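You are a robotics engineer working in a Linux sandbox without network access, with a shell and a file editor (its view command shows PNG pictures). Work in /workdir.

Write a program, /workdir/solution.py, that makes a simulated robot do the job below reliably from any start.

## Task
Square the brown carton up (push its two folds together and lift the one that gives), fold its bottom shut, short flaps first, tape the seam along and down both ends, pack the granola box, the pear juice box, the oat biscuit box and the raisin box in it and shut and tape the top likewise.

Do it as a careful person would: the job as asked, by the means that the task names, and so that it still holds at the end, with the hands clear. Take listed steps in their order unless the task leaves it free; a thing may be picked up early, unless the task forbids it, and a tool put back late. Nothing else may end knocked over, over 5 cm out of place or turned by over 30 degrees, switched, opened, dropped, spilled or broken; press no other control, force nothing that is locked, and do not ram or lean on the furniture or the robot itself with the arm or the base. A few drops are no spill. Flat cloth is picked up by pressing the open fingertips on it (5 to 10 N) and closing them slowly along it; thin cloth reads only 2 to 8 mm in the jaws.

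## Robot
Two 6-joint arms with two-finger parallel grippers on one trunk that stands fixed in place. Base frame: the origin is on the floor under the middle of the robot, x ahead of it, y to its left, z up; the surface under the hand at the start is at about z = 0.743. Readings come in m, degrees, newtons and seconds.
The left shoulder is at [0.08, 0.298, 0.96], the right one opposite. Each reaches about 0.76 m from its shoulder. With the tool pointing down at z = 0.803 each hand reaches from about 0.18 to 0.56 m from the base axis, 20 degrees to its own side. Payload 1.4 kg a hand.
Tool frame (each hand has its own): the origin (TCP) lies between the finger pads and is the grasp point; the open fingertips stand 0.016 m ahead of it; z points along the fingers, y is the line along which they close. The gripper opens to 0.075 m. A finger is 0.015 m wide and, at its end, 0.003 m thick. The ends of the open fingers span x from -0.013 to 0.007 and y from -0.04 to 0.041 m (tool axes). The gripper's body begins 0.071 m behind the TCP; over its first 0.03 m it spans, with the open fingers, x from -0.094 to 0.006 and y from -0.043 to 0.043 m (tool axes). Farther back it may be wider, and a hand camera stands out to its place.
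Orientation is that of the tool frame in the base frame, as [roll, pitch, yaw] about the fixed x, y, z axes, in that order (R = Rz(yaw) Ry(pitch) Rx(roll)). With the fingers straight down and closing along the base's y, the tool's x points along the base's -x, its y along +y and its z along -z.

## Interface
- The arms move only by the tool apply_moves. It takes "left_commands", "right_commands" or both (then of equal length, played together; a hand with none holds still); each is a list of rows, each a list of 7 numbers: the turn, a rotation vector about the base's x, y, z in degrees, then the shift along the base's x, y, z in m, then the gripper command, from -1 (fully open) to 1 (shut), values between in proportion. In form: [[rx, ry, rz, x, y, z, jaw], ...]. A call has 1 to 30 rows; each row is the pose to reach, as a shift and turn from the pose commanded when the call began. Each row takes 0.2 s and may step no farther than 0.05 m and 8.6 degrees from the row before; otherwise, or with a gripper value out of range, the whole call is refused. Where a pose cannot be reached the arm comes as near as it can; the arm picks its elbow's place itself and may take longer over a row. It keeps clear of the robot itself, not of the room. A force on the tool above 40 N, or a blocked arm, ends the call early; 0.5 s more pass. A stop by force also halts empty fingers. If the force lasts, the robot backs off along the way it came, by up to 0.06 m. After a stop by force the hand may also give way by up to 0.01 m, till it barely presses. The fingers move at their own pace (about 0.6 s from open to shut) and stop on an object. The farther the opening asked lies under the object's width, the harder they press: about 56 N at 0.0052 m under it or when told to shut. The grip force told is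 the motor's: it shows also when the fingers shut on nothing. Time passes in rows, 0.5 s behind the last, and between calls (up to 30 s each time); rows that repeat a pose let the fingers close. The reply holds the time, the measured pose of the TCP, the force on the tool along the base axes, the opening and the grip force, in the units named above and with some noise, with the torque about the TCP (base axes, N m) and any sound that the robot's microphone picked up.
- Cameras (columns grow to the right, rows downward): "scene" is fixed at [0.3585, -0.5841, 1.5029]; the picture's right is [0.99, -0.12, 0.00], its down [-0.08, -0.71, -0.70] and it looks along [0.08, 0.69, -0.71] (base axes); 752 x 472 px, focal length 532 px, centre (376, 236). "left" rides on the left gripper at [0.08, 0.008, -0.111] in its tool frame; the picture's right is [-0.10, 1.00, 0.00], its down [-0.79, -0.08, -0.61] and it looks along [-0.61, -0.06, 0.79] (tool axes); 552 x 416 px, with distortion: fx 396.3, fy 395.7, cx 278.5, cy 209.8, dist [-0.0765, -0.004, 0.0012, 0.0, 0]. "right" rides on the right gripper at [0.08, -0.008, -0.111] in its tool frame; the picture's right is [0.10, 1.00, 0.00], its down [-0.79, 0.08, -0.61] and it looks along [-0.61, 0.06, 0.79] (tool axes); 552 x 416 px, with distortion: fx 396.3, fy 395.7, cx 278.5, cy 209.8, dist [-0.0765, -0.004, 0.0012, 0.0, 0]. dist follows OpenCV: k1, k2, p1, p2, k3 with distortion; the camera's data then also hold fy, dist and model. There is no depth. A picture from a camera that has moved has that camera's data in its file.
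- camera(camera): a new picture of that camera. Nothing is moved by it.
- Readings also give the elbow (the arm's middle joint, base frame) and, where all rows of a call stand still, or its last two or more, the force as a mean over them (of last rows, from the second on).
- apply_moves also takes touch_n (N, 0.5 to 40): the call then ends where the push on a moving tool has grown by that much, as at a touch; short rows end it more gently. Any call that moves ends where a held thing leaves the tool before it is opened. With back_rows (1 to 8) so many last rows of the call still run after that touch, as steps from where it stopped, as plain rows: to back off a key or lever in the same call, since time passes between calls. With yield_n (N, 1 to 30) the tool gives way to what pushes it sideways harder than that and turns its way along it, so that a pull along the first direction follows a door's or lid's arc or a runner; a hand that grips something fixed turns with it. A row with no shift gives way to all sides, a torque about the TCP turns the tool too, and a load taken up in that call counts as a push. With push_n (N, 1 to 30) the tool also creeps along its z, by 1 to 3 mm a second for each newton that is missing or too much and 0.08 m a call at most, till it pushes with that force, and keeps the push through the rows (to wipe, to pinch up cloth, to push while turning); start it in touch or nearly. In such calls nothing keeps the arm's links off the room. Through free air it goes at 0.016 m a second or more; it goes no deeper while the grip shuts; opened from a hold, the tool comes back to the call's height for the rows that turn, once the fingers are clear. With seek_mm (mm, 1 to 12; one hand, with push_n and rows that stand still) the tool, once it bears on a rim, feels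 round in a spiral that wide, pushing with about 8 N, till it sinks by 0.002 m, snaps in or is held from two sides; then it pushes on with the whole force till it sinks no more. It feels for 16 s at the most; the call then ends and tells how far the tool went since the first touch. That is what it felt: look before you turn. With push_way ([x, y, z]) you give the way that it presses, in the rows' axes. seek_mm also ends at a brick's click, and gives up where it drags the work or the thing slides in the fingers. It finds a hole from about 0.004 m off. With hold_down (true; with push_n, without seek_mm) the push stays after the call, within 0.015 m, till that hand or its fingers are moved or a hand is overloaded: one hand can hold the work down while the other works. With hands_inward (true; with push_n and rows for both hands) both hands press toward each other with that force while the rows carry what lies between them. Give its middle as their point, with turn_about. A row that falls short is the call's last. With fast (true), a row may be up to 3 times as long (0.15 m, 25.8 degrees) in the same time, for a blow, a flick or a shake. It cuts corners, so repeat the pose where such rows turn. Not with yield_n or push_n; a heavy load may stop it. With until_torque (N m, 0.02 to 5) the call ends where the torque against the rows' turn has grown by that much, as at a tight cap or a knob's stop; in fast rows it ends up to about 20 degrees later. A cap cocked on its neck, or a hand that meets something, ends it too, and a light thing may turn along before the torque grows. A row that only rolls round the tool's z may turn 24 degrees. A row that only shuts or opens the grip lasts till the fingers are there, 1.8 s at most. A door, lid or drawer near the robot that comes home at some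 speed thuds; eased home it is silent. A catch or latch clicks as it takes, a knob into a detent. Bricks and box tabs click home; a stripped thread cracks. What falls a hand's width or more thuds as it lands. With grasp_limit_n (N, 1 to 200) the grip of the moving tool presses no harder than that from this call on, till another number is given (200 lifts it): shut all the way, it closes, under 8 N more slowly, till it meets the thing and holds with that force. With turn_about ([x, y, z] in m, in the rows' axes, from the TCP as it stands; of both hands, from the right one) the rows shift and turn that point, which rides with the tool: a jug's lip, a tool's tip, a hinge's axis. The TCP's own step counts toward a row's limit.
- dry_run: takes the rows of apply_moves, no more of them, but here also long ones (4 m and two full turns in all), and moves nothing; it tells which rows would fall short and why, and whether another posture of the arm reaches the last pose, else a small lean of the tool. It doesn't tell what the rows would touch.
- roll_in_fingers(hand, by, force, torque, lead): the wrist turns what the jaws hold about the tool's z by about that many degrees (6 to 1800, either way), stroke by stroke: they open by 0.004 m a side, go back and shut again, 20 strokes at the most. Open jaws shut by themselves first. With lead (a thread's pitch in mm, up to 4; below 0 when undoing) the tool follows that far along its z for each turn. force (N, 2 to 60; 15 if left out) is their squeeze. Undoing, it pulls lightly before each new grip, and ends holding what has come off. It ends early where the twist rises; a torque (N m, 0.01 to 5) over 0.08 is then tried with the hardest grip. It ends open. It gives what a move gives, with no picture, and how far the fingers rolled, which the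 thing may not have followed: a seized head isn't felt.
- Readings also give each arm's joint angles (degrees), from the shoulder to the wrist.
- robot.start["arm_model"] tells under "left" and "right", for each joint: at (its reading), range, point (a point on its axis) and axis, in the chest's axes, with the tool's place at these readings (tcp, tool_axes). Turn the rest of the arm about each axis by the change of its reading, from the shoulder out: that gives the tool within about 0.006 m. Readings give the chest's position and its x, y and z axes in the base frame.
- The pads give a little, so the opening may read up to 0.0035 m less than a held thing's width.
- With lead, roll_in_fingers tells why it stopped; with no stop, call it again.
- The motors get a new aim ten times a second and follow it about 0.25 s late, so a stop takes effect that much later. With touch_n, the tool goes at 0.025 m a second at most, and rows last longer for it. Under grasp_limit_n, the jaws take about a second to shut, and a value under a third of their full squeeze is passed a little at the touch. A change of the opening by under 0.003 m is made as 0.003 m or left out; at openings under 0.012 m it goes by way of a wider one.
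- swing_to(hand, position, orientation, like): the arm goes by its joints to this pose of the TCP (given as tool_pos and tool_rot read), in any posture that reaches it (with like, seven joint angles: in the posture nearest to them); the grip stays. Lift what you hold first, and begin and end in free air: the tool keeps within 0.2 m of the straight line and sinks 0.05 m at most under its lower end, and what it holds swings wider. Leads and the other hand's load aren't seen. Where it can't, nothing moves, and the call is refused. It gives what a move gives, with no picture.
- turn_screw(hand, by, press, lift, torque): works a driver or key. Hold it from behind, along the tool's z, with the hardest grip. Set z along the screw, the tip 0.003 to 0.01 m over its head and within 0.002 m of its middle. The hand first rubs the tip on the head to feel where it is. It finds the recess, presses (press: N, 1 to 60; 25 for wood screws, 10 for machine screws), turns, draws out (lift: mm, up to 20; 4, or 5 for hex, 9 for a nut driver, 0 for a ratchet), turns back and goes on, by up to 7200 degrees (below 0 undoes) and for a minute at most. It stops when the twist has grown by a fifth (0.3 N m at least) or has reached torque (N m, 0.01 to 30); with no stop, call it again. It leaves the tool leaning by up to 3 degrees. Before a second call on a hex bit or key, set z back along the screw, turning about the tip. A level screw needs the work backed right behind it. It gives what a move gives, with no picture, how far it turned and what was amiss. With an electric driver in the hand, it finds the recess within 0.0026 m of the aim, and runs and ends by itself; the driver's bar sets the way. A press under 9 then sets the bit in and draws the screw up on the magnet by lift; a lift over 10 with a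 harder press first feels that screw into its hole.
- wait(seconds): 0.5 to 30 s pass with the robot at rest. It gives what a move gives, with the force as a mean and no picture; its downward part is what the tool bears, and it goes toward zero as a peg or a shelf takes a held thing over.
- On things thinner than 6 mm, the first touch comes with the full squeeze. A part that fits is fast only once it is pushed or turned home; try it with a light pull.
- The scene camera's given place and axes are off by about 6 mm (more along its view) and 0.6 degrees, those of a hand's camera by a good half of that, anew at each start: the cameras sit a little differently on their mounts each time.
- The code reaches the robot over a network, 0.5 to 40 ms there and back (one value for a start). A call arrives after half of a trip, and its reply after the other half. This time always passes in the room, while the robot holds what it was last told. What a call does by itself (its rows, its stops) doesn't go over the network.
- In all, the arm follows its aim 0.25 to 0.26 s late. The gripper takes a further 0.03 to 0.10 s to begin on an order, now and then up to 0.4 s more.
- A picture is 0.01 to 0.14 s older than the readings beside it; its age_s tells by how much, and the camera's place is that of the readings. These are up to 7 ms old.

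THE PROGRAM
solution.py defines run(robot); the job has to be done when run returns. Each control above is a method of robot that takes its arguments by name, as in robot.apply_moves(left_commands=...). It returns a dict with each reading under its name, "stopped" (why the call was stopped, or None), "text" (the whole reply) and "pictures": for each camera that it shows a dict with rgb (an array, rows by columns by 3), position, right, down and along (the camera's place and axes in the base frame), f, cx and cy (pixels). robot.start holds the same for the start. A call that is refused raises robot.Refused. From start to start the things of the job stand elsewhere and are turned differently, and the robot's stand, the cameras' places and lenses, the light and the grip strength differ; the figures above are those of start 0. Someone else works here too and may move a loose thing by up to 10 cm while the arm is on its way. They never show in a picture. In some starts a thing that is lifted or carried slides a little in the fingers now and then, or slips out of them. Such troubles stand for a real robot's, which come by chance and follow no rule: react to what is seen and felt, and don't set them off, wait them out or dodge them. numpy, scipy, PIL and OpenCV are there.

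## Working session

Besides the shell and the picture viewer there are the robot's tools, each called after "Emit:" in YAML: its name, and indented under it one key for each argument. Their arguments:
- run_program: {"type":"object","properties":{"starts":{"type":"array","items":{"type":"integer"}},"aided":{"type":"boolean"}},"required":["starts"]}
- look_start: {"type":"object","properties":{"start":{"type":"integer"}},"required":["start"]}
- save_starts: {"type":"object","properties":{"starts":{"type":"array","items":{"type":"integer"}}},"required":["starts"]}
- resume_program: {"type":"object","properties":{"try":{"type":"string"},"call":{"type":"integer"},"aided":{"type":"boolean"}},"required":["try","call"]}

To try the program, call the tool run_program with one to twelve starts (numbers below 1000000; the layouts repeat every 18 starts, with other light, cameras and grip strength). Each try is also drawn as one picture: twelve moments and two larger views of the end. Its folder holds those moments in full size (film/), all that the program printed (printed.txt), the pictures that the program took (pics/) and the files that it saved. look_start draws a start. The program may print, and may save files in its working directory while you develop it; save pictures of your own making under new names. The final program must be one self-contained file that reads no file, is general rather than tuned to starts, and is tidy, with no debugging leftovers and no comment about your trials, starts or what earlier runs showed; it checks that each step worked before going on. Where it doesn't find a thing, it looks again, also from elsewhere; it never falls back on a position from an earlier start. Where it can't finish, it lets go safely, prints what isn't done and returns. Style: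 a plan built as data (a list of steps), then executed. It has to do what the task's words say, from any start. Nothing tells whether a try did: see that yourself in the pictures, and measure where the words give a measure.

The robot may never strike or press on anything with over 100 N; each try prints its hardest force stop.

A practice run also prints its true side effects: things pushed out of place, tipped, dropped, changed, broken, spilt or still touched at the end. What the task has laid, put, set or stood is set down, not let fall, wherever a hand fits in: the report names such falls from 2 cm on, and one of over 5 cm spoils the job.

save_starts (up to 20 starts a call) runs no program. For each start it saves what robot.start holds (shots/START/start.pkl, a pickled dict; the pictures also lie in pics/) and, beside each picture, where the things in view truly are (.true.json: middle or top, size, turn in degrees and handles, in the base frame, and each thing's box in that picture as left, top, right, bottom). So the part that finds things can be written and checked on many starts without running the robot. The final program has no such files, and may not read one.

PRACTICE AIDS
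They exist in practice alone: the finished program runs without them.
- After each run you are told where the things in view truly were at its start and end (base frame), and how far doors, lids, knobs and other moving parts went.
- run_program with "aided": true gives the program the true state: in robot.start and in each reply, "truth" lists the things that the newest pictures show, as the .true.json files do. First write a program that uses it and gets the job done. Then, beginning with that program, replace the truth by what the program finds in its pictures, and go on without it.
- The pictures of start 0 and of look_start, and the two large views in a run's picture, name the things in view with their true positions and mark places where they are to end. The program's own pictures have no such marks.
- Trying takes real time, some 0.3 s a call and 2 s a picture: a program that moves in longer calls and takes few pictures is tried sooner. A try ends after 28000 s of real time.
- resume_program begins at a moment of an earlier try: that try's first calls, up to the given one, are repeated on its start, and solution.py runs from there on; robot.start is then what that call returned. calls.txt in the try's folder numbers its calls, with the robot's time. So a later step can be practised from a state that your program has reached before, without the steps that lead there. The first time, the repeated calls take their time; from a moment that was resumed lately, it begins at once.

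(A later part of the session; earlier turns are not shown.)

```bash
cd /workdir && cat src/b_arm.py
```

```text
# ---------------------------------------------------------------- the arms

SIDE = {'left': 1.0, 'right': -1.0}
OTHER = {'left': 'right', 'right': 'left'}
ARM_BASE = {hand: vec(0.06, 0.3 * side, 0.96) for hand, side in SIDE.items()}
UPPER_ARM, FOREARM, FOREARM_BEND, WRIST = 0.264, 0.2523, 13.76, 0.074
WRIST_TO_TCP = vec(0.044, 0, 0.1665)
Q_MIN, Q_MAX = vec(-148, -88, 20, -88, -88, -118), vec(173, 118, 175, 88, 88, 118)
SWEEP = vec(8, 7, 6, 4, 3, 2) / 1000               # about how far the hand goes per degree of a joint
TRUED = vec(0, 32, 124, 24, 0, 0)                  # the posture in which the TCP lies where it is read
SAG = vec(0, 0.7, 0.4, 0, 0, 0)                    # how far the arm's weight takes the joints past their readings
STIFFNESS = vec(80, 80, 80, 10, 10, 10)            # N m per radian
FULL_OPENING = 0.075
TIP = vec(-0.003, 0, 0.016)                        # between the fingertips, in the tool frame
CAMERA = vec(0.08, 0, -0.111)
TRUNK = Block(vec(-0.05, 0, 0.766), np.eye(3), vec(0.422, 0.866, 0.222))
MAST = Block(vec(-0.028, 0, 1.2), np.eye(3), vec(0.065, 0.06, 0.8))


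def joint_places(hand, q):
    """Shoulder, elbow, both wrist joints and the tool's axes for joint angles q."""
    azimuth, lift, bend, flex, yaw, roll = np.moveaxis(q, -1, 0)
    pitch = lift + bend + flex
    pitches = vec(90, lift, lift + bend - FOREARM_BEND, pitch)[..., None]
    links = (sin(pitches) * direction(azimuth)[..., None, :] + cos(pitches) * UP)
    places = ARM_BASE[hand] + np.cumsum(links * [[0.02], [UPPER_ARM], [FOREARM], [WRIST]], axis=-2)
    return *np.moveaxis(places, -2, 0), Rz(azimuth) @ Ry(pitch) @ Rx(yaw) @ Rz(roll)


def forward(hand, q):
    *_, knuckle, R = joint_places(hand, q)
    return knuckle + R @ WRIST_TO_TCP, R


def inverse(hand, p, R):
    """Joint angles for a tool pose, and by how much the arm could stretch farther."""
    c = p - R @ WRIST_TO_TCP - ARM_BASE[hand]
    azimuth = heading(c)
    M = Rz(-azimuth) @ R
    yaw = -np.degrees(np.arcsin(np.clip(M[..., 1, 2], -1, 1)))
    pitch = (angle_of(M[..., 2, 2], M[..., 0, 2]) + 30) % 360 - 30
    out, up = norm(c * LEVEL) - 0.02 - WRIST * sin(pitch), c[..., 2] - WRIST * cos(pitch)
    span = np.hypot(out, up)
    bend = np.degrees(np.arccos(np.clip((span ** 2 - UPPER_ARM ** 2 - FOREARM ** 2) / (2 * UPPER_ARM * FOREARM), -1, 1)))
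    shoulder = angle_of(up, out) - angle_of(UPPER_ARM + FOREARM * cos(bend), FOREARM * sin(bend))
    elbow = bend + FOREARM_BEND
    q = vec(azimuth, shoulder, elbow, pitch - shoulder - elbow, yaw, angle_of(M[..., 1, 1], M[..., 1, 0]))
    return q, UPPER_ARM + FOREARM - span


def truing(offsets):
    """The shift with which the robot makes up for the offsets of an arm's joints."""
    return np.subtract(*forward('left', np.array([TRUED - offsets, TRUED]))[0])


def misreading(hand, q, offsets):
    """By how much real joint angles q exceed those that are read; an outstretched arm cannot make all of the shift."""
    p, R = forward(hand, q)
    change = 100 * (inverse(hand, p + truing(offsets) / 100, R)[0] - q)
    return offsets + change / np.maximum(np.abs(change).max(axis=-1, keepdims=True) / 12, 1)


def really(hand, read, offsets):
    """The real joint angles, from those that are read."""
    q = read
    for _ in range(6):
        q = read + misreading(hand, q, offsets)
    return q


def lean_for(hand, q, force, point):
    """How far the soft joints must be aimed past q to exert a force at a point of the tool."""
    shoulder, elbow, wrist, knuckle, R = joint_places(hand, q)
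    at = knuckle + R @ (WRIST_TO_TCP + point)
    across = Rz(q[0])[:, 1]
    axes = np.array([UP, across, across, across, R @ Rz(-q[5])[:, 0], R[:, 2]])
    places = np.array([ARM_BASE[hand], shoulder, elbow, wrist, knuckle, knuckle])
    return np.degrees(np.cross(axes, at - places) @ force / STIFFNESS)


def friction(q):
    """The degrees by which each joint trails; the shoulder trails more as the arm reaches out."""
    return vec(0.35, 0.88 + 0.95 * sin(q[1]), 0.95, 0.75, 0.6, 0.5)


def hand_balls(opening):
    """Balls that cover the hand and its camera: x, y, z in the tool frame, radius, and leeway for touching."""
    half = opening / 2
    paired = np.array([(-0.003, half + 0.001, 0.009, 0.007, 0.03), (-0.010, half + 0.003, -0.012, 0.012, 0.014),
                       (-0.020, 0.7 * half + 0.008, -0.038, 0.020, 0.007),
                       (-0.016, 0.021, -0.082, 0.024, 0), (-0.071, 0.021, -0.086, 0.024, 0)])
    single = [(-0.044, 0, -0.125, 0.036, 0), (0.082, 0, -0.122, 0.027, 0), (0.03, 0, -0.13, 0.014, 0)]
    return np.vstack([paired, paired * (1, -1, 1, 1, 1), single])


@dataclass
class Aim:
    """Where a point of the tool is to be, how the tool is turned and what force it exerts there."""
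    p: np.ndarray
    R: np.ndarray
    force: np.ndarray = field(default_factory=ZERO.copy)
    point: np.ndarray = field(default_factory=TIP.copy)

    @property
    def tcp(self):
        return self.p - self.R @ self.point

    def __getitem__(self, index):
        return replace(self, p=self.p[index] if self.p.ndim > 1 else self.p,
                       R=self.R[index] if self.R.ndim > 2 else self.R)

    def shifted(self, by, force=ZERO):
        return replace(self, p=self.p + by, force=force)

    def toward(self, goal, share):
        start = self.tcp + self.R @ goal.point
        return Aim(start + (goal.p - start) * share, from_rotvec(to_rotvec(goal.R @ self.R.T) * share) @ self.R,
                   self.force + (goal.force - self.force) * share, goal.point)

    def rows_to(self, goal, step, turn):
        shift, angle = norm(goal.p - self.tcp - self.R @ goal.point), norm(to_rotvec(goal.R @ self.R.T))
        return max(1, math.ceil(max(shift / step, angle / turn, norm(goal.force - self.force) / 4) - 1e-6))


class Arm:
    """What is known of one arm: its aim, its last command and what it carries."""

    def __init__(self, hand):
        self.hand = hand
        self.opening = FULL_OPENING
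        self.offsets = np.zeros(6)                 # of the joints, from their readings
        self.aim = self.q = self.command = self.drag = self.trim = None
        self.weight = self.weight_at = self.load_balls = None
        self.carry()

    def start_from(self, p, R):
        self.q = really(self.hand, inverse(self.hand, p, R)[0], self.offsets)
        self.command, self.aim = Aim(p, R, point=ZERO), self.aim_at(self.q)
        self.drag, self.trim = np.zeros(6), np.zeros(6)

    def carry(self, weight=0.0, weight_at=ZERO, balls=()):
        self.weight, self.weight_at, self.load_balls = weight, weight_at, np.reshape(balls, (-1, 5))

    def balls(self, q, opening=None):
        """Centres, radii and leeways of the balls that cover the hand, its load and, last, the arm's links."""
        tool = np.vstack([hand_balls(self.opening if opening is None else opening), self.load_balls])
        shoulder, elbow, wrist, knuckle, R = joint_places(self.hand, q)
        motor = knuckle - 0.068 * (R @ Rz(-q[..., 5]))[..., 0]
        links = [motor, knuckle, *(wrist + (elbow - wrist) * k for k in (0, 0.25, 0.5, 0.75, 1)),
                 *(elbow + (shoulder - elbow) * k for k in (0.3, 0.6))]
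        on_tool = knuckle[..., None, :] + (tool[:, :3] + WRIST_TO_TCP) @ np.swapaxes(R, -1, -2)
        return (np.concatenate([on_tool, np.stack(links, axis=-2)], axis=-2),
                np.r_[tool[:, 3], 0.04, 0.04, 0.045, 0.04, 0.04, 0.052, 0.07, 0.045, 0.045], np.r_[tool[:, 4], np.zeros(9)])

    def joints(self, aim):
        """Joint angles for an aim, and how many degrees they stay inside their range."""
        q, stretch = inverse(self.hand, aim.tcp, aim.R)
        read = q - misreading(self.hand, q, self.offsets)
        return q, np.minimum(np.minimum(read - Q_MIN, Q_MAX - read).min(axis=-1), 600 * stretch)

    def aim_at(self, q):
        return Aim(*forward(self.hand, q), point=ZERO)

    def solve(self, aim):
        """Joint angles for an aim; at the end of the arm's reach the tool may lean a little."""
        def miss(angles):
            got = self.aim_at(angles)
            return np.r_[(got.p + got.R @ aim.point - aim.p) / 0.004, to_rotvec(got.R @ aim.R.T) / 15]

        q, slack = self.joints(aim)
        if slack < 2:
            error = misreading(self.hand, q, self.offsets) * (1, 1, 0, 1, 1, 1)
            low, high = Q_MIN + error + vec(2, 2, 12, 2, 2, 2), Q_MAX + error - 2
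            q = optimize.least_squares(miss, np.clip(q, low + 0.01, high - 0.01), bounds=(low, high), max_nfev=20).x
            if norm(miss(q)) > 1:
                raise Failed(f'the {self.hand} hand cannot reach {aim.p.round(3)}')
        return q

    def commands(self, path, joints):
        """Poses to command so that the soft, sticky joints follow a path of aims."""
        result = []
        read = joints - misreading(self.hand, np.array(joints), self.offsets)
        for aim, q, motors, ahead in zip(path, joints, read, joints[1:] + joints[-1:]):
            self.drag = np.clip(self.drag + 6 * (q - self.q), -friction(q), friction(q))
            self.aim, self.q = aim, q
            lean = lean_for(self.hand, q, aim.force, aim.point) + lean_for(self.hand, q, self.weight * UP, self.weight_at)
            lead = (ahead - q) * (0, 0, 0, 0.6, 0.6, 0.6)
            target = np.clip(motors + self.drag + self.trim + lean + lead, Q_MIN + 1, Q_MAX - 1)
            result.append(Aim(*forward(self.hand, target), point=ZERO))
        return result


class Robot:
    """Moves both arms along lines, with forces, and round obstacles."""

    def __init__(self, api):
        self.api = api
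        self.reply = api.start
        self.heard = ''
        self.random = np.random.default_rng(0)
        self.arms = {hand: Arm(hand) for hand in SIDE}
        for hand, arm in self.arms.items():
            arm.start_from(*self.reading(hand))

    def reading(self, hand):
        R = Rotation.from_euler('xyz', self.reply[hand + '_tool_rot'], degrees=True).as_matrix()
        return vec(*self.reply[hand + '_tool_pos']), R

    def posture(self, hand):
        """The joint angles that an arm has got to."""
        return really(hand, inverse(hand, *self.reading(hand))[0], self.arms[hand].offsets)

    def place(self, hand):
        """Where the aimed point of a tool has got to."""
        p, R = forward(hand, self.posture(hand))
        return p + R @ self.aim(hand).point

    def aim(self, hand):
        return self.arms[hand].aim

    def opening(self, hand):
        return self.reply[hand + '_opening']

    def picture(self, camera):
        return self.api.camera(camera=camera)['pictures'][camera]

    def play(self, paths, rest=1, **options):
        """Follow one aim a row with each hand in paths."""
        count = max(map(len, paths.values())) + rest
        paths = {hand: path + path[-1:] * (count - len(path)) for hand, path in paths.items()}
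        joints = {hand: [self.arms[hand].solve(aim) for aim in path] for hand, path in paths.items()}
        ahead = {hand: self.arms[hand].commands(paths[hand], joints[hand]) for hand in paths}
        for _ in range(count + 2):
            marks, rows = {hand: [self.arms[hand].command] + ahead[hand] for hand in paths}, {hand: [] for hand in paths}
            for i in range(max(map(len, ahead.values()))):
                parts = max(m[i].rows_to(m[i + 1], 0.048, 8.4) for m in marks.values())
                for hand, m in marks.items():
                    rows[hand] += [m[i].toward(m[i + 1], (k + 1) / parts) for k in range(parts)]
            played = self.send({hand: rows[hand][:30] for hand in paths}, options)
            ahead = {hand: rows[hand][played:] for hand in paths}
            if not any(ahead.values()):
                return
        self.halt('they do not get on')

    def send(self, rows, options):
        """One call to the robot; gives how many rows were played.

        It does no harm where a call ends because a row falls a little short or a flap slips from between the jaws.
        """
        call = {}
        for hand, poses in rows.items():
            origin, jaw = self.arms[hand].command, 1 - 2 * self.arms[hand].opening / FULL_OPENING
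            call[hand + '_commands'] = [np.r_[to_rotvec(pose.R @ origin.R.T), pose.p - origin.p, jaw].tolist() for pose in poses]
        self.reply = self.api.apply_moves(**call, **options)
        text, stopped = self.reply['text'], self.reply['stopped']
        self.heard += ''.join(line for line in text.splitlines() if 'heard' in line)
        slipped = re.search(r'row (\d+) \((\w+) hand\): the held thing left', stopped or '')
        short = re.search(r'out of reach.*?row (\d+).*?short by ([\d.]+) m', text)
        if stopped and (not slipped or self.arms[slipped[2]].weight) or short and float(short[2]) > 0.035:
            self.halt(stopped or 'a pose is out of reach')
        played = int((slipped or short)[1]) if slipped or short else max(map(len, rows.values()))
        for hand, arm in self.arms.items():
            if slipped or f'{hand} hand out of reach' in text:
                arm.command = Aim(*self.stay(hand), point=ZERO)
            elif hand in rows:
                arm.command = rows[hand][played - 1]
        return played

    def halt(self, why):
        for hand, arm in self.arms.items():
            arm.start_from(*self.stay(hand))
        raise Failed(f'the arms have stopped: {why}')

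    def stay(self, hand):
        """Make a hand's measured pose the commanded one, and give it."""
        pose = self.reading(hand)
        with contextlib.suppress(self.api.Refused):
            self.reply = self.api.swing_to(hand=hand, position=self.reply[hand + '_tool_pos'], orientation=self.reply[hand + '_tool_rot'])
        return pose

    def move(self, step=0.035, turn=7.0, rest=1, touch=None, **routes):
        """Go on straight lines through one aim or a list of aims per hand; the hands keep in step."""
        routes = {hand: [self.aim(hand)] + (r if isinstance(r, list) else [r]) for hand, r in routes.items()}
        legs = max(map(len, routes.values()))
        routes = {hand: r + r[-1:] * (legs - len(r)) for hand, r in routes.items()}
        paths = {hand: [] for hand in routes}
        for i in range(legs - 1):
            count = max(r[i].rows_to(r[i + 1], step, turn) for r in routes.values())
            for hand, r in routes.items():
                paths[hand] += [r[i].toward(r[i + 1], (k + 1) / count) for k in range(count)]
        self.play(paths, rest, **{'touch_n': touch} if touch else {})

    def follow(self, stages, **pace):
        """Move through a list of stages, each with one aim per hand."""
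        self.move(**pace, **{hand: [stage[hand] for stage in stages] for hand in stages[0]})

    def grip(self, limit=200, **openings):
        for hand, opening in openings.items():
            self.arms[hand].opening = opening
        self.play({hand: [self.aim(hand)] for hand in openings}, rest=3, grasp_limit_n=limit)

    def wait(self, seconds):
        self.reply = self.api.wait(seconds=seconds)

    def stiffen(self, *hands, gain=0.6):
        """From now on, make up for part of what the joints miss of their aim."""
        for hand in hands:
            arm, most = self.arms[hand], vec(2, 2, 2, 6, 6, 3)
            miss = arm.q - self.posture(hand)
            arm.trim = np.clip(arm.trim + gain * miss * (miss * arm.drag > 0), -most, most)
            arm.drag = np.clip(arm.drag + 4 * miss, -friction(arm.q), friction(arm.q))

    def relax(self, *hands):
        for hand in hands:
            self.arms[hand].trim = np.zeros(6)

    def settle(self, *hands):
        """Bring tools that hang in free air right to their aims."""
        self.stiffen(*hands, gain=0.9)
        self.play({hand: [self.aim(hand)] for hand in hands})

    def apart(self, left, right):
        """The least distance between the arms, for joint angles of both."""
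        (a, a_radii, _), (b, b_radii, _) = self.arms['left'].balls(left), self.arms['right'].balls(right)
        return np.min(norm(a[..., None, :] - b[..., None, :, :]) - b_radii - a_radii[:, None], axis=(-1, -2))

    def room(self, hand, q, obstacles, other=None, opening=None, touching=False):
        """An arm's least distance from the obstacles, the robot's body and the other arm at angles `other`."""
        centres, radii, leeway = self.arms[hand].balls(q, opening)
        foot = Block(ARM_BASE[hand] - 0.03 * UP, np.eye(3), vec(0.13, 0.13, 0.16))
        trunk = replace(TRUNK, centre=TRUNK.centre + 0.65 * np.maximum(truing(self.arms[hand].offsets) * EX, 0))
        gaps = [block.distance(centres) - radii + leeway * (touching and block.touchable) for block in [trunk, MAST, *obstacles]]
        gap = np.minimum(np.min(gaps, axis=(0, -1)), (foot.distance(centres) - radii)[..., :-6].min(axis=-1))
        return gap if other is None else np.minimum(gap, self.apart(**{hand: q, OTHER[hand]: other}) - 0.01)

    def comfort(self, hand, stages, opening=None):
        """How much room and reach candidates have to spare; a stage is (aims, obstacles[, the other arm's angles])."""
        solved = [self.arms[hand].joints(stage[0]) for stage in stages]
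        spare = np.atleast_1d(0.002 * np.min(np.broadcast_arrays(*[slack for _, slack in solved]), axis=0))
        for (q, _), (_, *around) in zip(solved, stages):
            fit = spare > 0
            q = np.broadcast_to(q, (len(spare), 6))[fit]
            spare[fit] = np.minimum(spare[fit], self.room(hand, q, *around, opening=opening, touching=True))
        return spare

    def route(self, hand, goal, obstacles, other, clearance=0.025):
        """Joint angles that lead to the goal with room to spare, by way of up to two corners."""
        start = self.arms[hand].q
        at_start, at_goal = self.room(hand, np.array([start, goal]), obstacles, other) - 0.003

        def clear(a, b):
            q = np.linspace(a, b, int(norm((b - a) * SWEEP) / 0.015) + 2)
            needed = np.minimum(at_start + 0.1 * norm((q - start) * SWEEP), at_goal + 0.1 * norm((q - goal) * SWEEP))
            return np.all(self.room(hand, q, obstacles, other) >= np.minimum(needed, clearance))

        if clear(start, goal):
            return [start, goal]
        scatter = self.random.normal(0, (0.6, 0.6, 0.7, 1, 1, 1), (1200, 6)) * np.linspace(8, 70, 1200)[:, None]
        corners = np.clip(start + (goal - start) * self.random.uniform(size=(1200, 1)) + scatter,
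                          Q_MIN + (50, 30, 18, 4, 4, 4), Q_MAX - (80, 20, 14, 4, 4, 4))
        from_start, from_goal = [], [goal]
        for q in corners[self.room(hand, corners, obstacles, other) > clearance]:
            if clear(start, q):
                from_start.append(q)
                for corner in from_goal[:8]:
                    if clear(q, corner):
                        return [start, q, corner, goal]
            elif clear(q, goal):
                from_goal.append(q)
                for corner in from_start[:8]:
                    if clear(corner, q):
                        return [start, corner, q, goal]
        if clearance < 0.01:
            raise Failed(f'the {hand} arm finds no free way')
        return self.route(hand, goal, obstacles, other, clearance - 0.01)

    def travel(self, obstacles, opening=None, pace=1.0, **goals):
        """Go to aims through free air: both hands at once where they stay apart, else one after the other."""
        ends, ways = {hand: arm.q for hand, arm in self.arms.items()}, {}
        solved = {hand: self.arms[hand].solve(goal) for hand, goal in goals.items()}
        for hand in sorted(goals, key=lambda hand: self.apart(**{**ends, hand: solved[hand]}) < 0.02):
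            arm = self.arms[hand]
            final = arm.opening if opening is None else opening
            arm.opening, ends[hand] = max(arm.opening, final), solved[hand]
            corners = self.route(hand, ends[hand], obstacles, ends[OTHER[hand]])
            arm.opening = final
            counts = np.ceil(np.max(np.abs(np.diff(corners, axis=0)) / (5, 6, 7, 7, 7, 8), axis=1) / pace).astype(int)
            ways[hand] = np.vstack([np.linspace(a, b, n, endpoint=False) for a, b, n in zip(corners, corners[1:], counts)]
                                   + [ends[hand]])
        self.relax(*goals)
        rows = np.arange(max(map(len, ways.values())))
        at_once = len(ways) < 2 or self.apart(**{h: q[np.minimum(rows, len(q) - 1)] for h, q in ways.items()}).min() > 0.04
        paths = {hand: [self.arms[hand].aim_at(q) for q in way[1:-1]] + [goals[hand]] for hand, way in ways.items()}
        for group in [paths] if at_once else [{hand: path} for hand, path in paths.items()]:
            self.play(group)
```

```bash
cd /workdir && cat src/k_tape.py src/m_station.py src/n_pack.py
```

```text
# ---------------------------------------------------------------- taping

GUN_LEAN, GUN_ROLL = vec(10, 0, -12, 22, 34, 10, -10, -25), vec(0, 0, 0, 0, 0, 180, 180, 180)
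CARRYING = Grasp(vec(np.where(GUN_ROLL, -0.065, -0.08), HANDLE[1], 0.025), Ry(180 - GUN_LEAN) @ Rz(GUN_ROLL))
TAPING = Grasp(vec(-0.06, HANDLE[1], 0.025), Ry(170) @ Rz(180))     # the only one with which the roller gets round
HANGING = np.array([[0, 0, -1], [0, -1, 0], [-1, 0, 0]])            # the gun's axes over a seam that runs along y
TAPE_WIDTH = 0.048
TAPE_DOWN = 0.059                                                   # how far the roller goes down each end


def roller_at(carton, along, down, bearing, lean, force=0.0, gap=0.0):
    """The aim for the roller on the seam; it lies off the carton by `bearing` from straight up.

    At the left end the hand dips, which keeps its camera above the robot's body.
    """
    normal = carton.R @ vec(0, sin(bearing), cos(bearing))
    spot = carton.at(0, along * (LENGTH + CARD) / 2, (HEIGHT + CARD) / 2 - down) + (ROLLER_RADIUS + gap) * normal
    R = carton.R @ Ry(11 * (bearing > 0)) @ Rx(lean) @ HANGING @ TAPING.R
    return Aim(spot, R, -force * normal, TAPING.in_tool(ROLLER))


# The roller's way as (along, down, bearing, lean, force, gap). It eases off round the edges, where it would shoot ahead.
BEFORE_THE_END, IN_SIGHT = (-1, -0.04, -90, 28, 0, 0.04), (-0.5, 0, 0, 5, 0, 0.035)
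UP_THE_END = [(-1, TAPE_DOWN, -90, 32, 5), (-1, 0.035, -90, 32, 5), (-1, 0.011, -90, 32, 4)]
ONTO_THE_TOP = [(-1, 0.003, -90, 32, 1), (-1, -0.008, -90, 32, 0)]
FIRST_HALF = [(-0.9, 0, 0, 30, 0, 0.008), (-0.9, 0, 0, 30, 3), (-0.88, 0, 0, 28, 7),
              (-0.7, 0, 0, 16, 7), (-0.45, 0, 0, 3, 7), (-0.2, 0, 0, 0, 7)]
SECOND_HALF = [(0.15, 0, 0, 0, 7), (0.42, 0, 0, -9, 7), (0.64, 0, 0, -26, 7)]
OFF_THE_TOP = [(0.8, 0, 0, -35, 7), (0.92, 0, 0, -42, 5), (0.96, 0, 0, -47, 0),
               (1, -0.004, 90, -52, 0, 0.012), (1, 0.02, 90, -52, 0, 0.014)]
DOWN_THE_END = [(1, down, 90, -52, 5.5) for down in (0.02, 0.04, TAPE_DOWN, 0.035, 0.008)]


class Roller:
    """Runs the roller along the carton: it gives way across the surface and keeps to its line along it."""

    def __init__(self, bench):
        self.bench, self.point, self.felt, self.trim = bench, TAPING.in_tool(ROLLER), ZERO, ZERO

    def at(self, *mark, **how):
        return replace(roller_at(self.bench.carton, *mark, **how), point=self.point)

    def sight(self):
        """Find where the roller really hangs, by the orange tape on it; the left camera looks along the seam."""
        robot = self.bench.robot
        robot.move(step=0.015, turn=5, right=self.at(*IN_SIGHT))
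        robot.settle('right')
        view = self.bench.glance((0.004, 1.5, 0.5, 0.1))[0][0]
        x, z = np.meshgrid(np.arange(-40, 41) * 0.002, np.arange(-25, 26) * 0.002)
        offsets = turned(self.bench.carton.R, vec(x, 0, z))
        orange = sample(view.tones, view.project(robot.place('right') + offsets))[..., 1:].sum(axis=-1) > 0.85
        orange &= z > -IN_SIGHT[-1]
        band = (np.abs(x) < TAPE_WIDTH / 2) & (np.abs(z) < ROLLER_RADIUS)
        beside = (np.abs(x) < TAPE_WIDTH / 2 + 0.01) & (np.abs(z + 0.005) < ROLLER_RADIUS + 0.005) & ~band
        match = cv2.filter2D(np.float32(orange), -1, np.float32(band) - beside) / band.sum()
        print('      sight %.2f' % match.max(), x.ravel()[match.argmax()], z.ravel()[match.argmax()])
        offset = offsets.reshape(-1, 3)[match.argmax()]
        if match.max() < 0.5 or norm(offset) > 0.04:
            raise Failed('the tape gun sits askew in the jaws')
        self.point = self.point + offset @ robot.aim('right').R

    def go(self, *marks):
        aims = [self.at(*mark) for mark in marks]
        self.bench.robot.move(step=0.007, turn=5, right=[aim.shifted(self.felt + self.trim, aim.force) for aim in aims])

    def reaches(self, mark):
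        """Go to a mark, and learn from where the roller gets to."""
        aim, normal = self.at(*mark), self.bench.carton.R @ Rx(-mark[2]) @ UP
        self.go(mark)
        miss = self.bench.robot.place('right') - aim.p - self.felt
        across = (miss @ normal) * normal
        roller_report(self, mark, miss)
        if norm(miss - across) > 0.016 or norm(across) > 0.03:
            self.trim = ZERO
            return False
        if norm(aim.force) > 4.5:
            self.felt = np.clip(self.felt + 0.6 * across, -0.02, 0.02)
        self.trim = self.trim - 0.6 * miss
        self.trim = self.trim - (self.trim @ normal) * normal
        return norm(across) < 0.016

    def run(self, marks):
        """Where the roller catches or slips, it is brought to the mark without pressure and pressed on again."""
        for mark in marks:
            if not any(self.reaches(aim) and aim is mark for aim in (mark, mark, (*mark[:4], 0, 0.018), mark, mark)):
                raise Failed('the roller has left its line')


def seam_holds(bench, carton):
    """The room to spare for taping, and how the left hand holds the flaps down for each half of the seam."""
    robot, around = bench.imagined().robot, bench.surroundings(GUN)
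    robot.arms['right'].carry(*load_of(GUN, TAPING))
    robot.arms['right'].opening = 0.0
    choices = [((0, 0.075), (-90, 55, 0), combinations((0, -15, 15, 30), (0, 10, -7), (0,)), FULL_OPENING,
                UP_THE_END[::2] + FIRST_HALF[1::2]),
               ((0.07, 0.05), (-150, 25, -70), combinations(range(-15, 61, 15), (0, 10, 20, -7), (0, 35, 70)), 0.0,
                SECOND_HALF[::2] + OFF_THE_TOP[2:4] + DOWN_THE_END[2:3])]
    shut, holds, least = around + carton.shut().blocks(), [], 1.0
    for spot, posture, changes, opening, marks in choices:
        robot.arms['left'].opening = opening
        aims = Aim(carton.at(*spot, HEIGHT / 2 + CARD), carton.R @ slant(*(vec(*changes) + posture).T))
        way = [roller_at(carton, *mark) for mark in marks]
        spare = robot.comfort('left', [(aims, shut)] + [(aims, [], robot.arms['right'].joints(aim)[0]) for aim in way])
        best = np.argmax(np.minimum(spare, ENOUGH) - norm(vec(*changes)) / 10000)
        least = min(least, spare[best], robot.comfort('right', [(aim, around) for aim in way])[0])
        holds.append(aims[best])
    return least, holds


def room_to_tape(bench, carton):
    return seam_holds(bench, carton)[0]


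def room_round_gun(bench, guns):
    """How far the gun would stay from all other things and from the table's edge at each of many poses."""
    parts = np.array([guns.place + turned(Rz(guns.yaw), part) for part in (HANDLE - 0.02 * EX, ROLL, ROLLER)])
    others = bench.surroundings(GUN)[1:] + [bench.carton.footprint()]
    return np.minimum(distance_to(others, parts) - 0.06, bench.from_edge(parts) - 0.01).min(axis=0)


def draw_gun_near(bench):
    """Slide the gun, with fingertips on its roll, to where its handle is easier to reach."""
    gun = bench.things[GUN]
    guns, top = replace(gun, place=gun.place + 0.07 * direction(np.arange(0, 360, 15))), gun.at(ROLL + 0.027 * UP)
    ease = np.max([ease_of(bench, 'right', guns, grasp) for grasp in CARRYING], axis=0)
    goal = replace(gun, place=guns.place[np.argmax(np.minimum(ease, room_round_gun(bench, guns) + 0.03))])
    drag(bench, goal, 'right', Aim(top, slant(heading(top - ARM_BASE['right']), 50, 85)), 8)


def move_gun(bench, guns, merit):
    """Carry the gun to the best of many poses, among those that one grasp can bring it to."""
    for _ in range(3):
        if ease_of(bench, 'right', bench.things[GUN], CARRYING).max() < 0.004:
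            draw_gun_near(bench)
    spare = np.array([np.minimum(now, ease_of(bench, 'right', guns, grasp) if now > 0 else np.zeros(len(merit)))
                      for now, grasp in zip(ease_of(bench, 'right', bench.things[GUN], CARRYING), CARRYING)])
    score = np.where(spare > 0.003, merit + np.minimum(spare, 0.014) - np.abs(GUN_LEAN - 10)[:, None] / 20000, -np.inf)
    grasp, best = np.unravel_index(np.argmax(score), score.shape)
    if score.max() == -np.inf:
        raise Failed('there is no place for the tape gun')
    pick_up(bench, 'right', GUN, CARRYING[grasp])
    put_down(bench, 'right', CARRYING[grasp], Thing(GUN, guns.place[best], guns.yaw[best]))


def lay_gun_ready(bench):
    """Lay the gun where the right hand can take it for taping, out of the carton's way."""
    if ease_of(bench, 'right', bench.things[GUN], TAPING)[0] < 0.002:
        x, y, yaw = combinations(np.arange(0.15, 0.63, 0.025), np.arange(-0.7, -0.14, 0.025), range(-10, 141, 10))
        guns = Thing(GUN, vec(x, y, bench.z), yaw)
        spare = np.minimum(ease_of(bench, 'right', guns, TAPING), room_round_gun(bench, guns))
        move_gun(bench, guns, np.where(spare > 0.003, np.minimum(spare, 0.014) - 0.02 * np.hypot(x - 0.4, y + 0.52), -np.inf))


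def put_gun_back(bench):
    """Lay the gun where it was found, or as near to that as the arm reaches."""
    gun, home = bench.things[GUN], bench.gun_home
    if norm(gun.place - home.place) > 0.02 or abs(wrap(gun.yaw - home.yaw)) > 12:
        x, y, turn = combinations(np.arange(-10, 11) / 100, np.arange(-10, 11) / 100, range(-20, 21, 10))
        move_gun(bench, Thing(GUN, home.place + vec(x, y, 0), wrap(home.yaw + turn)), -2 * np.hypot(x, y) - np.abs(turn) / 500)


def tape_contrast(carton, views, marks):
    """How much more orange or shiny than the card beside them places on the seam look; -1 where no view shows them."""
    along, down, bearing = np.transpose(marks)
    normals = turned(carton.R, vec(0, sin(bearing), cos(bearing)))
    points = carton.at(vec(-0.04, -0.008, 0.008, 0.04)[:, None], along * (LENGTH + CARD) / 2, (HEIGHT + CARD) / 2 - down)
    contrast = np.full(len(marks), -1.0)
    for view in views:
        tones = sample(view.tones, view.project(points))
        shine, red, yellow = tones.T @ vec(-0.5, 0.5, 0.5, -0.5)
        on_card = view.shows(points).all(axis=0) & (np.ptp(tones[..., 0], axis=0) < 0.8)
        seen = on_card & (np.sum(unit(view.place - points[1]) * normals, axis=-1) > 0.3)
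        contrast = np.maximum(contrast, np.where(seen, red + yellow + 1.7 * np.maximum(shine, 0), -1))
    print('      contrast', *(contrast * 100).round().astype(int))
    return contrast


def check_tape(bench):
    """Look for bare places along the seam and down its left end."""
    centre = bench.carton.centre
    bench.robot.travel(bench.obstacles(), 0.0, left=bench.lookout('left', centre), right=bench.lookout('right', centre + 0.12 * UP))
    views, _ = bench.glance((0.01, 4, 0.5, 0.1), [bench.carton, bench.carton.sprung()])
    marks = [(along, 0, 0) for along in np.linspace(-0.9, 0.9, 19)] + [(1, down, 90) for down in (0.015, 0.027, 0.04)]
    contrast = tape_contrast(bench.carton, views, marks)
    if np.any(contrast[contrast > -1] < 0.07):
        raise Failed('the seam is not taped all the way')


def tape_seam(bench):
    """Run the gun up the right end, along the seam and down the left end, while the left hand holds the flaps down.

    No camera sees the right end, so there the tape has to be heard coming off the roll.
    """
    bring_carton(bench, TAPING_PLACE, room_to_tape)
    lay_gun_ready(bench)
    robot, carton = bench.robot, bench.carton
    both, edge = seam_holds(bench, carton)[1]
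    pick_up(bench, 'right', GUN, TAPING)
    roller = Roller(bench)
    robot.travel(bench.obstacles(GUN), pace=0.8, right=roller.at(*BEFORE_THE_END))
    robot.travel(bench.obstacles(GUN), FULL_OPENING, left=both.shifted(0.08 * UP))
    robot.move(step=0.01, left=[both.shifted(0.025 * UP, -10 * UP), both.shifted(ZERO, -21 * UP)])
    bench.carton = carton.shut()
    roller.sight()
    robot.move(step=0.02, turn=5, right=[roller.at(*BEFORE_THE_END), roller.at(*UP_THE_END[0][:4], gap=0.03)])
    robot.settle('right')
    robot.heard = ''
    roller.run(UP_THE_END)
    bench.tape_begun |= robot.heard.count('rip') > 1
    if not bench.tape_begun:
        raise Failed('the tape does not take')
    roller.go(*ONTO_THE_TOP)
    roller.run(FIRST_HALF)
    robot.move(left=both.shifted(0.04 * UP))
    robot.travel(bench.obstacles(GUN), 0.0, left=edge.shifted(0.035 * UP))
    robot.move(step=0.01, left=[edge.shifted(0.004 * UP), edge.shifted(ZERO, -15 * UP)])
    roller.felt = roller.felt * UP
    roller.run(SECOND_HALF)
    roller.go(*OFF_THE_TOP)
    roller.run(DOWN_THE_END)
    robot.move(step=0.012, right=roller.at(*DOWN_THE_END[-1][:4], gap=0.035))
    robot.move(left=edge.shifted(0.04 * UP))
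    robot.travel(bench.obstacles(GUN), FULL_OPENING, left=bench.lookout('left', carton.centre, 45))
    put_down(bench, 'right', TAPING, bench.things[GUN])
    check_tape(bench)
    bench.tape_begun = False


# ---------------------------------------------------------------- making room for a piece of work

SEARCHED = (-5, 4.1), (-5, 6.1), (-3, 3.1)         # how many steps in x, y and yaw a station may lie from the usual one


def choose_station(bench, usual, room_for, stuck, step=1.0):
    """Where a piece of work is best done, and a test for whether a box hinders it there.

    usual is the (x, y, yaw) that suits the arms; room_for(bench, carton) gives the room that the work has to spare;
    stuck names the boxes for which there is no other place.
    """
    carton, bare = bench.carton, bench.imagined()

    def hinders(station, spare, box, *others):
        gaps = [distance_to(box.blocks(), carton.toward(station, k, k).outline() + 0.02 * UP).min() for k in np.linspace(0, 1, 5)]
        return (min(gaps) < min(0.02, gaps[0] - 0.002)
                or room_for(bench.imagined(box, *others), station) < min(0.8 * spare, 0.012))

    options = [(0.08 + math.hypot(x, y) + (abs(turn) + turn ** 2 / 10) / 400,
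                replace(carton, place=vec(usual[0] + x, usual[1] + y, bench.z), yaw=usual[2] + turn))
               for x, y, turn in vec(*combinations(*(np.arange(*span, step) for span in SEARCHED))) * (0.03, 0.04, 10)]
    least, best = math.inf, None
    for cost, station in [(0.0, carton)] + sorted(options, key=lambda option: option[0]):
        if cost > least or (free := bare.free_round(station) + 0.01 * (station is carton)) < 0.012:
            continue
        spare = room_for(bare, station)
        cost += 2500 * max(0.0, 0.018 - spare) ** 2 + 10 * max(0.0, 0.02 - free)
        if spare > 0 and cost < least:
            test = functools.partial(hinders, station, spare)
            cost += 100 * max(0.0, HOLDABLE - two_tip_hold(bare, [station], 90)[0]) * (station is not carton)
            cost += sum(math.inf if box.name in stuck else 0.07 for box in filter(test, bench.loose_boxes()))
            if cost < least:
                least, best = cost, (station, test)
    if least > 0.7 and step == 1:
        return choose_station(bench, usual, room_for, stuck, 0.5)
    if best is None:
        raise Failed('there is no place on the table for this work')
    return best


def clear_station(bench, usual, room_for, stuck=()):
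    """Choose where to do a piece of work, and clear away the boxes that hinder it there.

    Boxes on the right go at once, while the carton is flat: later it would shut them off from the left hand.
    """
    def suits(box):
        return (box.place[1] > 0 or not bench.carton.flat) and not hinders(box, *staying)

    (station, hinders), staying = choose_station(bench, usual, room_for, stuck), []
    for box in sorted(bench.loose_boxes(), key=hinders):
        if not suits(box) and not move_box(bench, box.name, suits) and hinders(bench.things[box.name], *staying):
            return clear_station(bench, usual, room_for, (*stuck, box.name))
        staying.append(bench.things[box.name])
    return station


def bring_carton(bench, usual, room_for):
    """Bring the carton to where a piece of work can be done."""
    station = clear_station(bench, usual, room_for)
    for shifts in itertools.count():
        near = miss_between(bench.carton, station) < 0.03
        if room_for(bench, bench.carton) > (0.0 if near or shifts > 3 else 0.012) and (near or shifts):
            return
        if shifts > 4:
            raise Failed('the carton does not get to where there is room')
        (carry_by_flap if bench.carton.shears else shift_carton)(bench, station)


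# ---------------------------------------------------------------- turning the carton over and packing it

def pivot_hold(bench, carton):
    """The room to spare and the hands' aims for tipping the carton on by 90 degrees.

    It hangs between two shut fingertips, off its middle so that its weight helps. Only nearly level fingers hold it.
    """
    shares = np.linspace(0, 1, 9)
    path = [replace(carton, place=carton.place + 0.02 * sin(180 * k) * UP, tip=carton.tip + 90 * k) for k in shares]
    x, z = (0.066, 0.0) if carton.tip < -90 else (0.01, 0.042)
    cone, dip, roll = combinations(range(-20, 36, 5), (0, 8), range(-90, 31, 30))
    stages, least = [{} for _ in path], min(map(bench.free_round, (path[0], path[-1])))
    for hand, side in SIDE.items():
        aims = [Aim(c.at(x, side * (LENGTH + CARD) / 2, z),
                    slant(c.yaw - side * (90 - cone), dip, -side * (roll + min(60, 120 * k))), -side * c.R[:, 1])
                for c, k in zip(path, shares)]
        tests = aims[::2] + [aim.shifted(-0.03 * aim.force) for aim in (aims[0], aims[-1])]
        spare = bench.robot.comfort(hand, [(aim, bench.surroundings()) for aim in tests], 0.0) - sum(map(slips, aims))
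        best = np.argmax(np.minimum(spare, ENOUGH) - (np.abs(cone) + dip) / 30000)
        least = min(least, spare[best])
        for stage, aim in zip(stages, aims):
            stage[hand] = aim[best]
    return least, stages


def turn_over(bench):
    """Turn the carton from its open end onto its taped bottom."""
    robot = bench.robot
    if not bench.carton.based:
        bench.carton = bench.last_seen = Carton(bench.carton.place, bench.carton.yaw, tip=-180.0, skew=0.0, based=True)
    while bench.carton.tip < 0:
        bring_carton(bench, (0.44, -0.04, 0), lambda *case: pivot_hold(*case)[0])
        start, stages = bench.carton, pivot_hold(bench, bench.carton)[1]
        robot.travel(bench.obstacles(), 0.0, **each(stages[0], lambda aim: aim.shifted(-0.03 * aim.force)))
        robot.settle(*SIDE)
        held = [each(stage, lambda aim: replace(aim, force=9 * aim.force)) for stage in stages]
        robot.follow([stages[0], held[0]], step=0.005, rest=2)
        robot.follow(held[1:-1], step=0.015, turn=6, rest=0)
        bench.carton = replace(start, tip=start.tip + 90)
        robot.follow(held[-1:], step=0.005, rest=2)
        peek(bench, 'scene')
        robot.follow([stages[-1], each(stages[-1], lambda aim: aim.shifted(-0.03 * aim.force))], step=0.012)
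        bench.look()
        if bench.carton.tip == start.tip:
            raise Failed('the carton has not turned')


SLOTS = [(1, -1), (-1, -1), (1, 1), (-1, 1)]          # the corners of the carton's floor, in the order of filling
SWINGS = (0, -12, -24)                                # how the hand may lean across the carton as it comes in


def in_slot(name, slot):
    """A box in a corner of the carton, in the carton's axes."""
    row, end = slot
    return Thing(name, vec(0.005 + 0.037 * row, end * (SIZE[name][0] / 2 + 0.011), 1.5 * CARD - HEIGHT / 2), 90 * end)


def on_table(carton, packed):
    return Thing(packed.name, carton.at(*packed.place), carton.yaw + packed.yaw)


def way_in(carton, box, grasp, swing):
    """Aims that lower a box down the middle of the carton and then bring it into its corner, tilted a little."""
    x, y, _ = box.place
    tilt, aims = 1 if x < 0 else -18, []
    for across, back, rise, lean in ((0, 0.012, HEIGHT + FLAP + 0.02, swing), (0, 0.01, 0.13, swing / 2 - 4),
                                     (0, 0.006, 0.06, -9), (x, 0.003, 0.05, tilt), (x, 0, 0.026 * abs(sin(tilt)), tilt)):
        R = carton.R @ Ry(lean) @ Rz(box.yaw)
        place = carton.at(across, y - np.sign(y) * back, box.place[2] + rise)
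        aims.append(Aim(place + turned(R, grasp.p), R @ grasp.R, point=ZERO))
    return aims


def ease_of_packing(bench, carton, box):
    """The room to spare on the way in, for each swing and each grasp."""
    inside = carton.blocks(solid=False) + [replace(on_table(carton, other).blocks()[0], touchable=True)
                                           for other in bench.packed.values()]
    return np.array([bench.robot.comfort('left', [(aim, inside) for aim in way_in(carton, box, box_grasps(box.name), swing)], 0.06)
                     for swing in SWINGS])


def room_to_pack(bench, carton):
    bench, spare = bench.imagined(), []
    for slot in SLOTS[len(bench.packed):]:
        box = in_slot(BOXES[0], slot)
        spare.append(ease_of_packing(bench, carton, box).max())
        bench.packed = {**bench.packed, slot: box}
        if spare[-1] < 0:
            break
    return 2 * min(spare)


def pack_a_box(bench):
    """Pack whichever box is the easiest to take."""
    robot = bench.robot
    bring_carton(bench, (0.41, -0.03, -40), room_to_pack)
    carton, slot = bench.carton, SLOTS[len(bench.packed)]
    inside = {box.name: ease_of_packing(bench, carton, in_slot(box.name, slot)) for box in bench.loose_boxes()}

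    def best_grasp(*boxes):
        ways = [way for box in boxes for way in both_ways(box)]
        spare = np.array([np.minimum(ease_of_grasps(bench, way), inside[way.name]) for way in ways])
        awkward = (np.abs(SWINGS)[:, None] + np.abs(BOX_LEAN - 30) - 400 * BOX_OFFSET) / 30000
        way, swing, grasp = np.unravel_index(np.argmax(spare - awkward), spare.shape)
        return (ways[way], box_grasps(ways[way].name)[grasp], SWINGS[swing]) if spare.max() > 0.003 else None

    if not (best_grasp(*bench.loose_boxes()) or any(move_box(bench, name, best_grasp) for name in inside)):
        raise Failed('no box can be grasped')
    box, grasp, swing = best_grasp(*bench.loose_boxes())
    bench.things[box.name] = box
    pick_up(bench, 'left', box.name, grasp)
    goal = in_slot(box.name, slot)
    way = way_in(carton, goal, grasp, swing)
    robot.travel(bench.surroundings(box.name) + carton.blocks(solid=False), pace=0.8, left=way[0])
    robot.settle('left')
    peek(bench, 'scene', 'left')
    robot.move(step=0.015, turn=4, left=way[1:-1])
    robot.settle('left')
    peek(bench, 'scene', 'left')
    robot.move(step=0.008, rest=2, left=way[-1])
    peek(bench, 'scene', 'left'); print('     ', box.name, grasp.p, to_rotvec(grasp.R), swing, (robot.place('left') - way[-1].p) @ carton.R * 1000)
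    if norm(robot.place('left') - way[-1].p) > 0.018 or not sits_in_jaws(bench, 'left', box.name):
        raise Failed(f'the {box.name} does not reach the floor of the carton')
    bench.packed[box.name] = goal
    del bench.things[box.name]
    let_go(bench, box.name, SIZE[box.name][1] + 0.009)
    robot.move(step=0.02, left=way[-2::-1])
    peek(bench, 'left'); packed_report(bench)
    bench.look()
```

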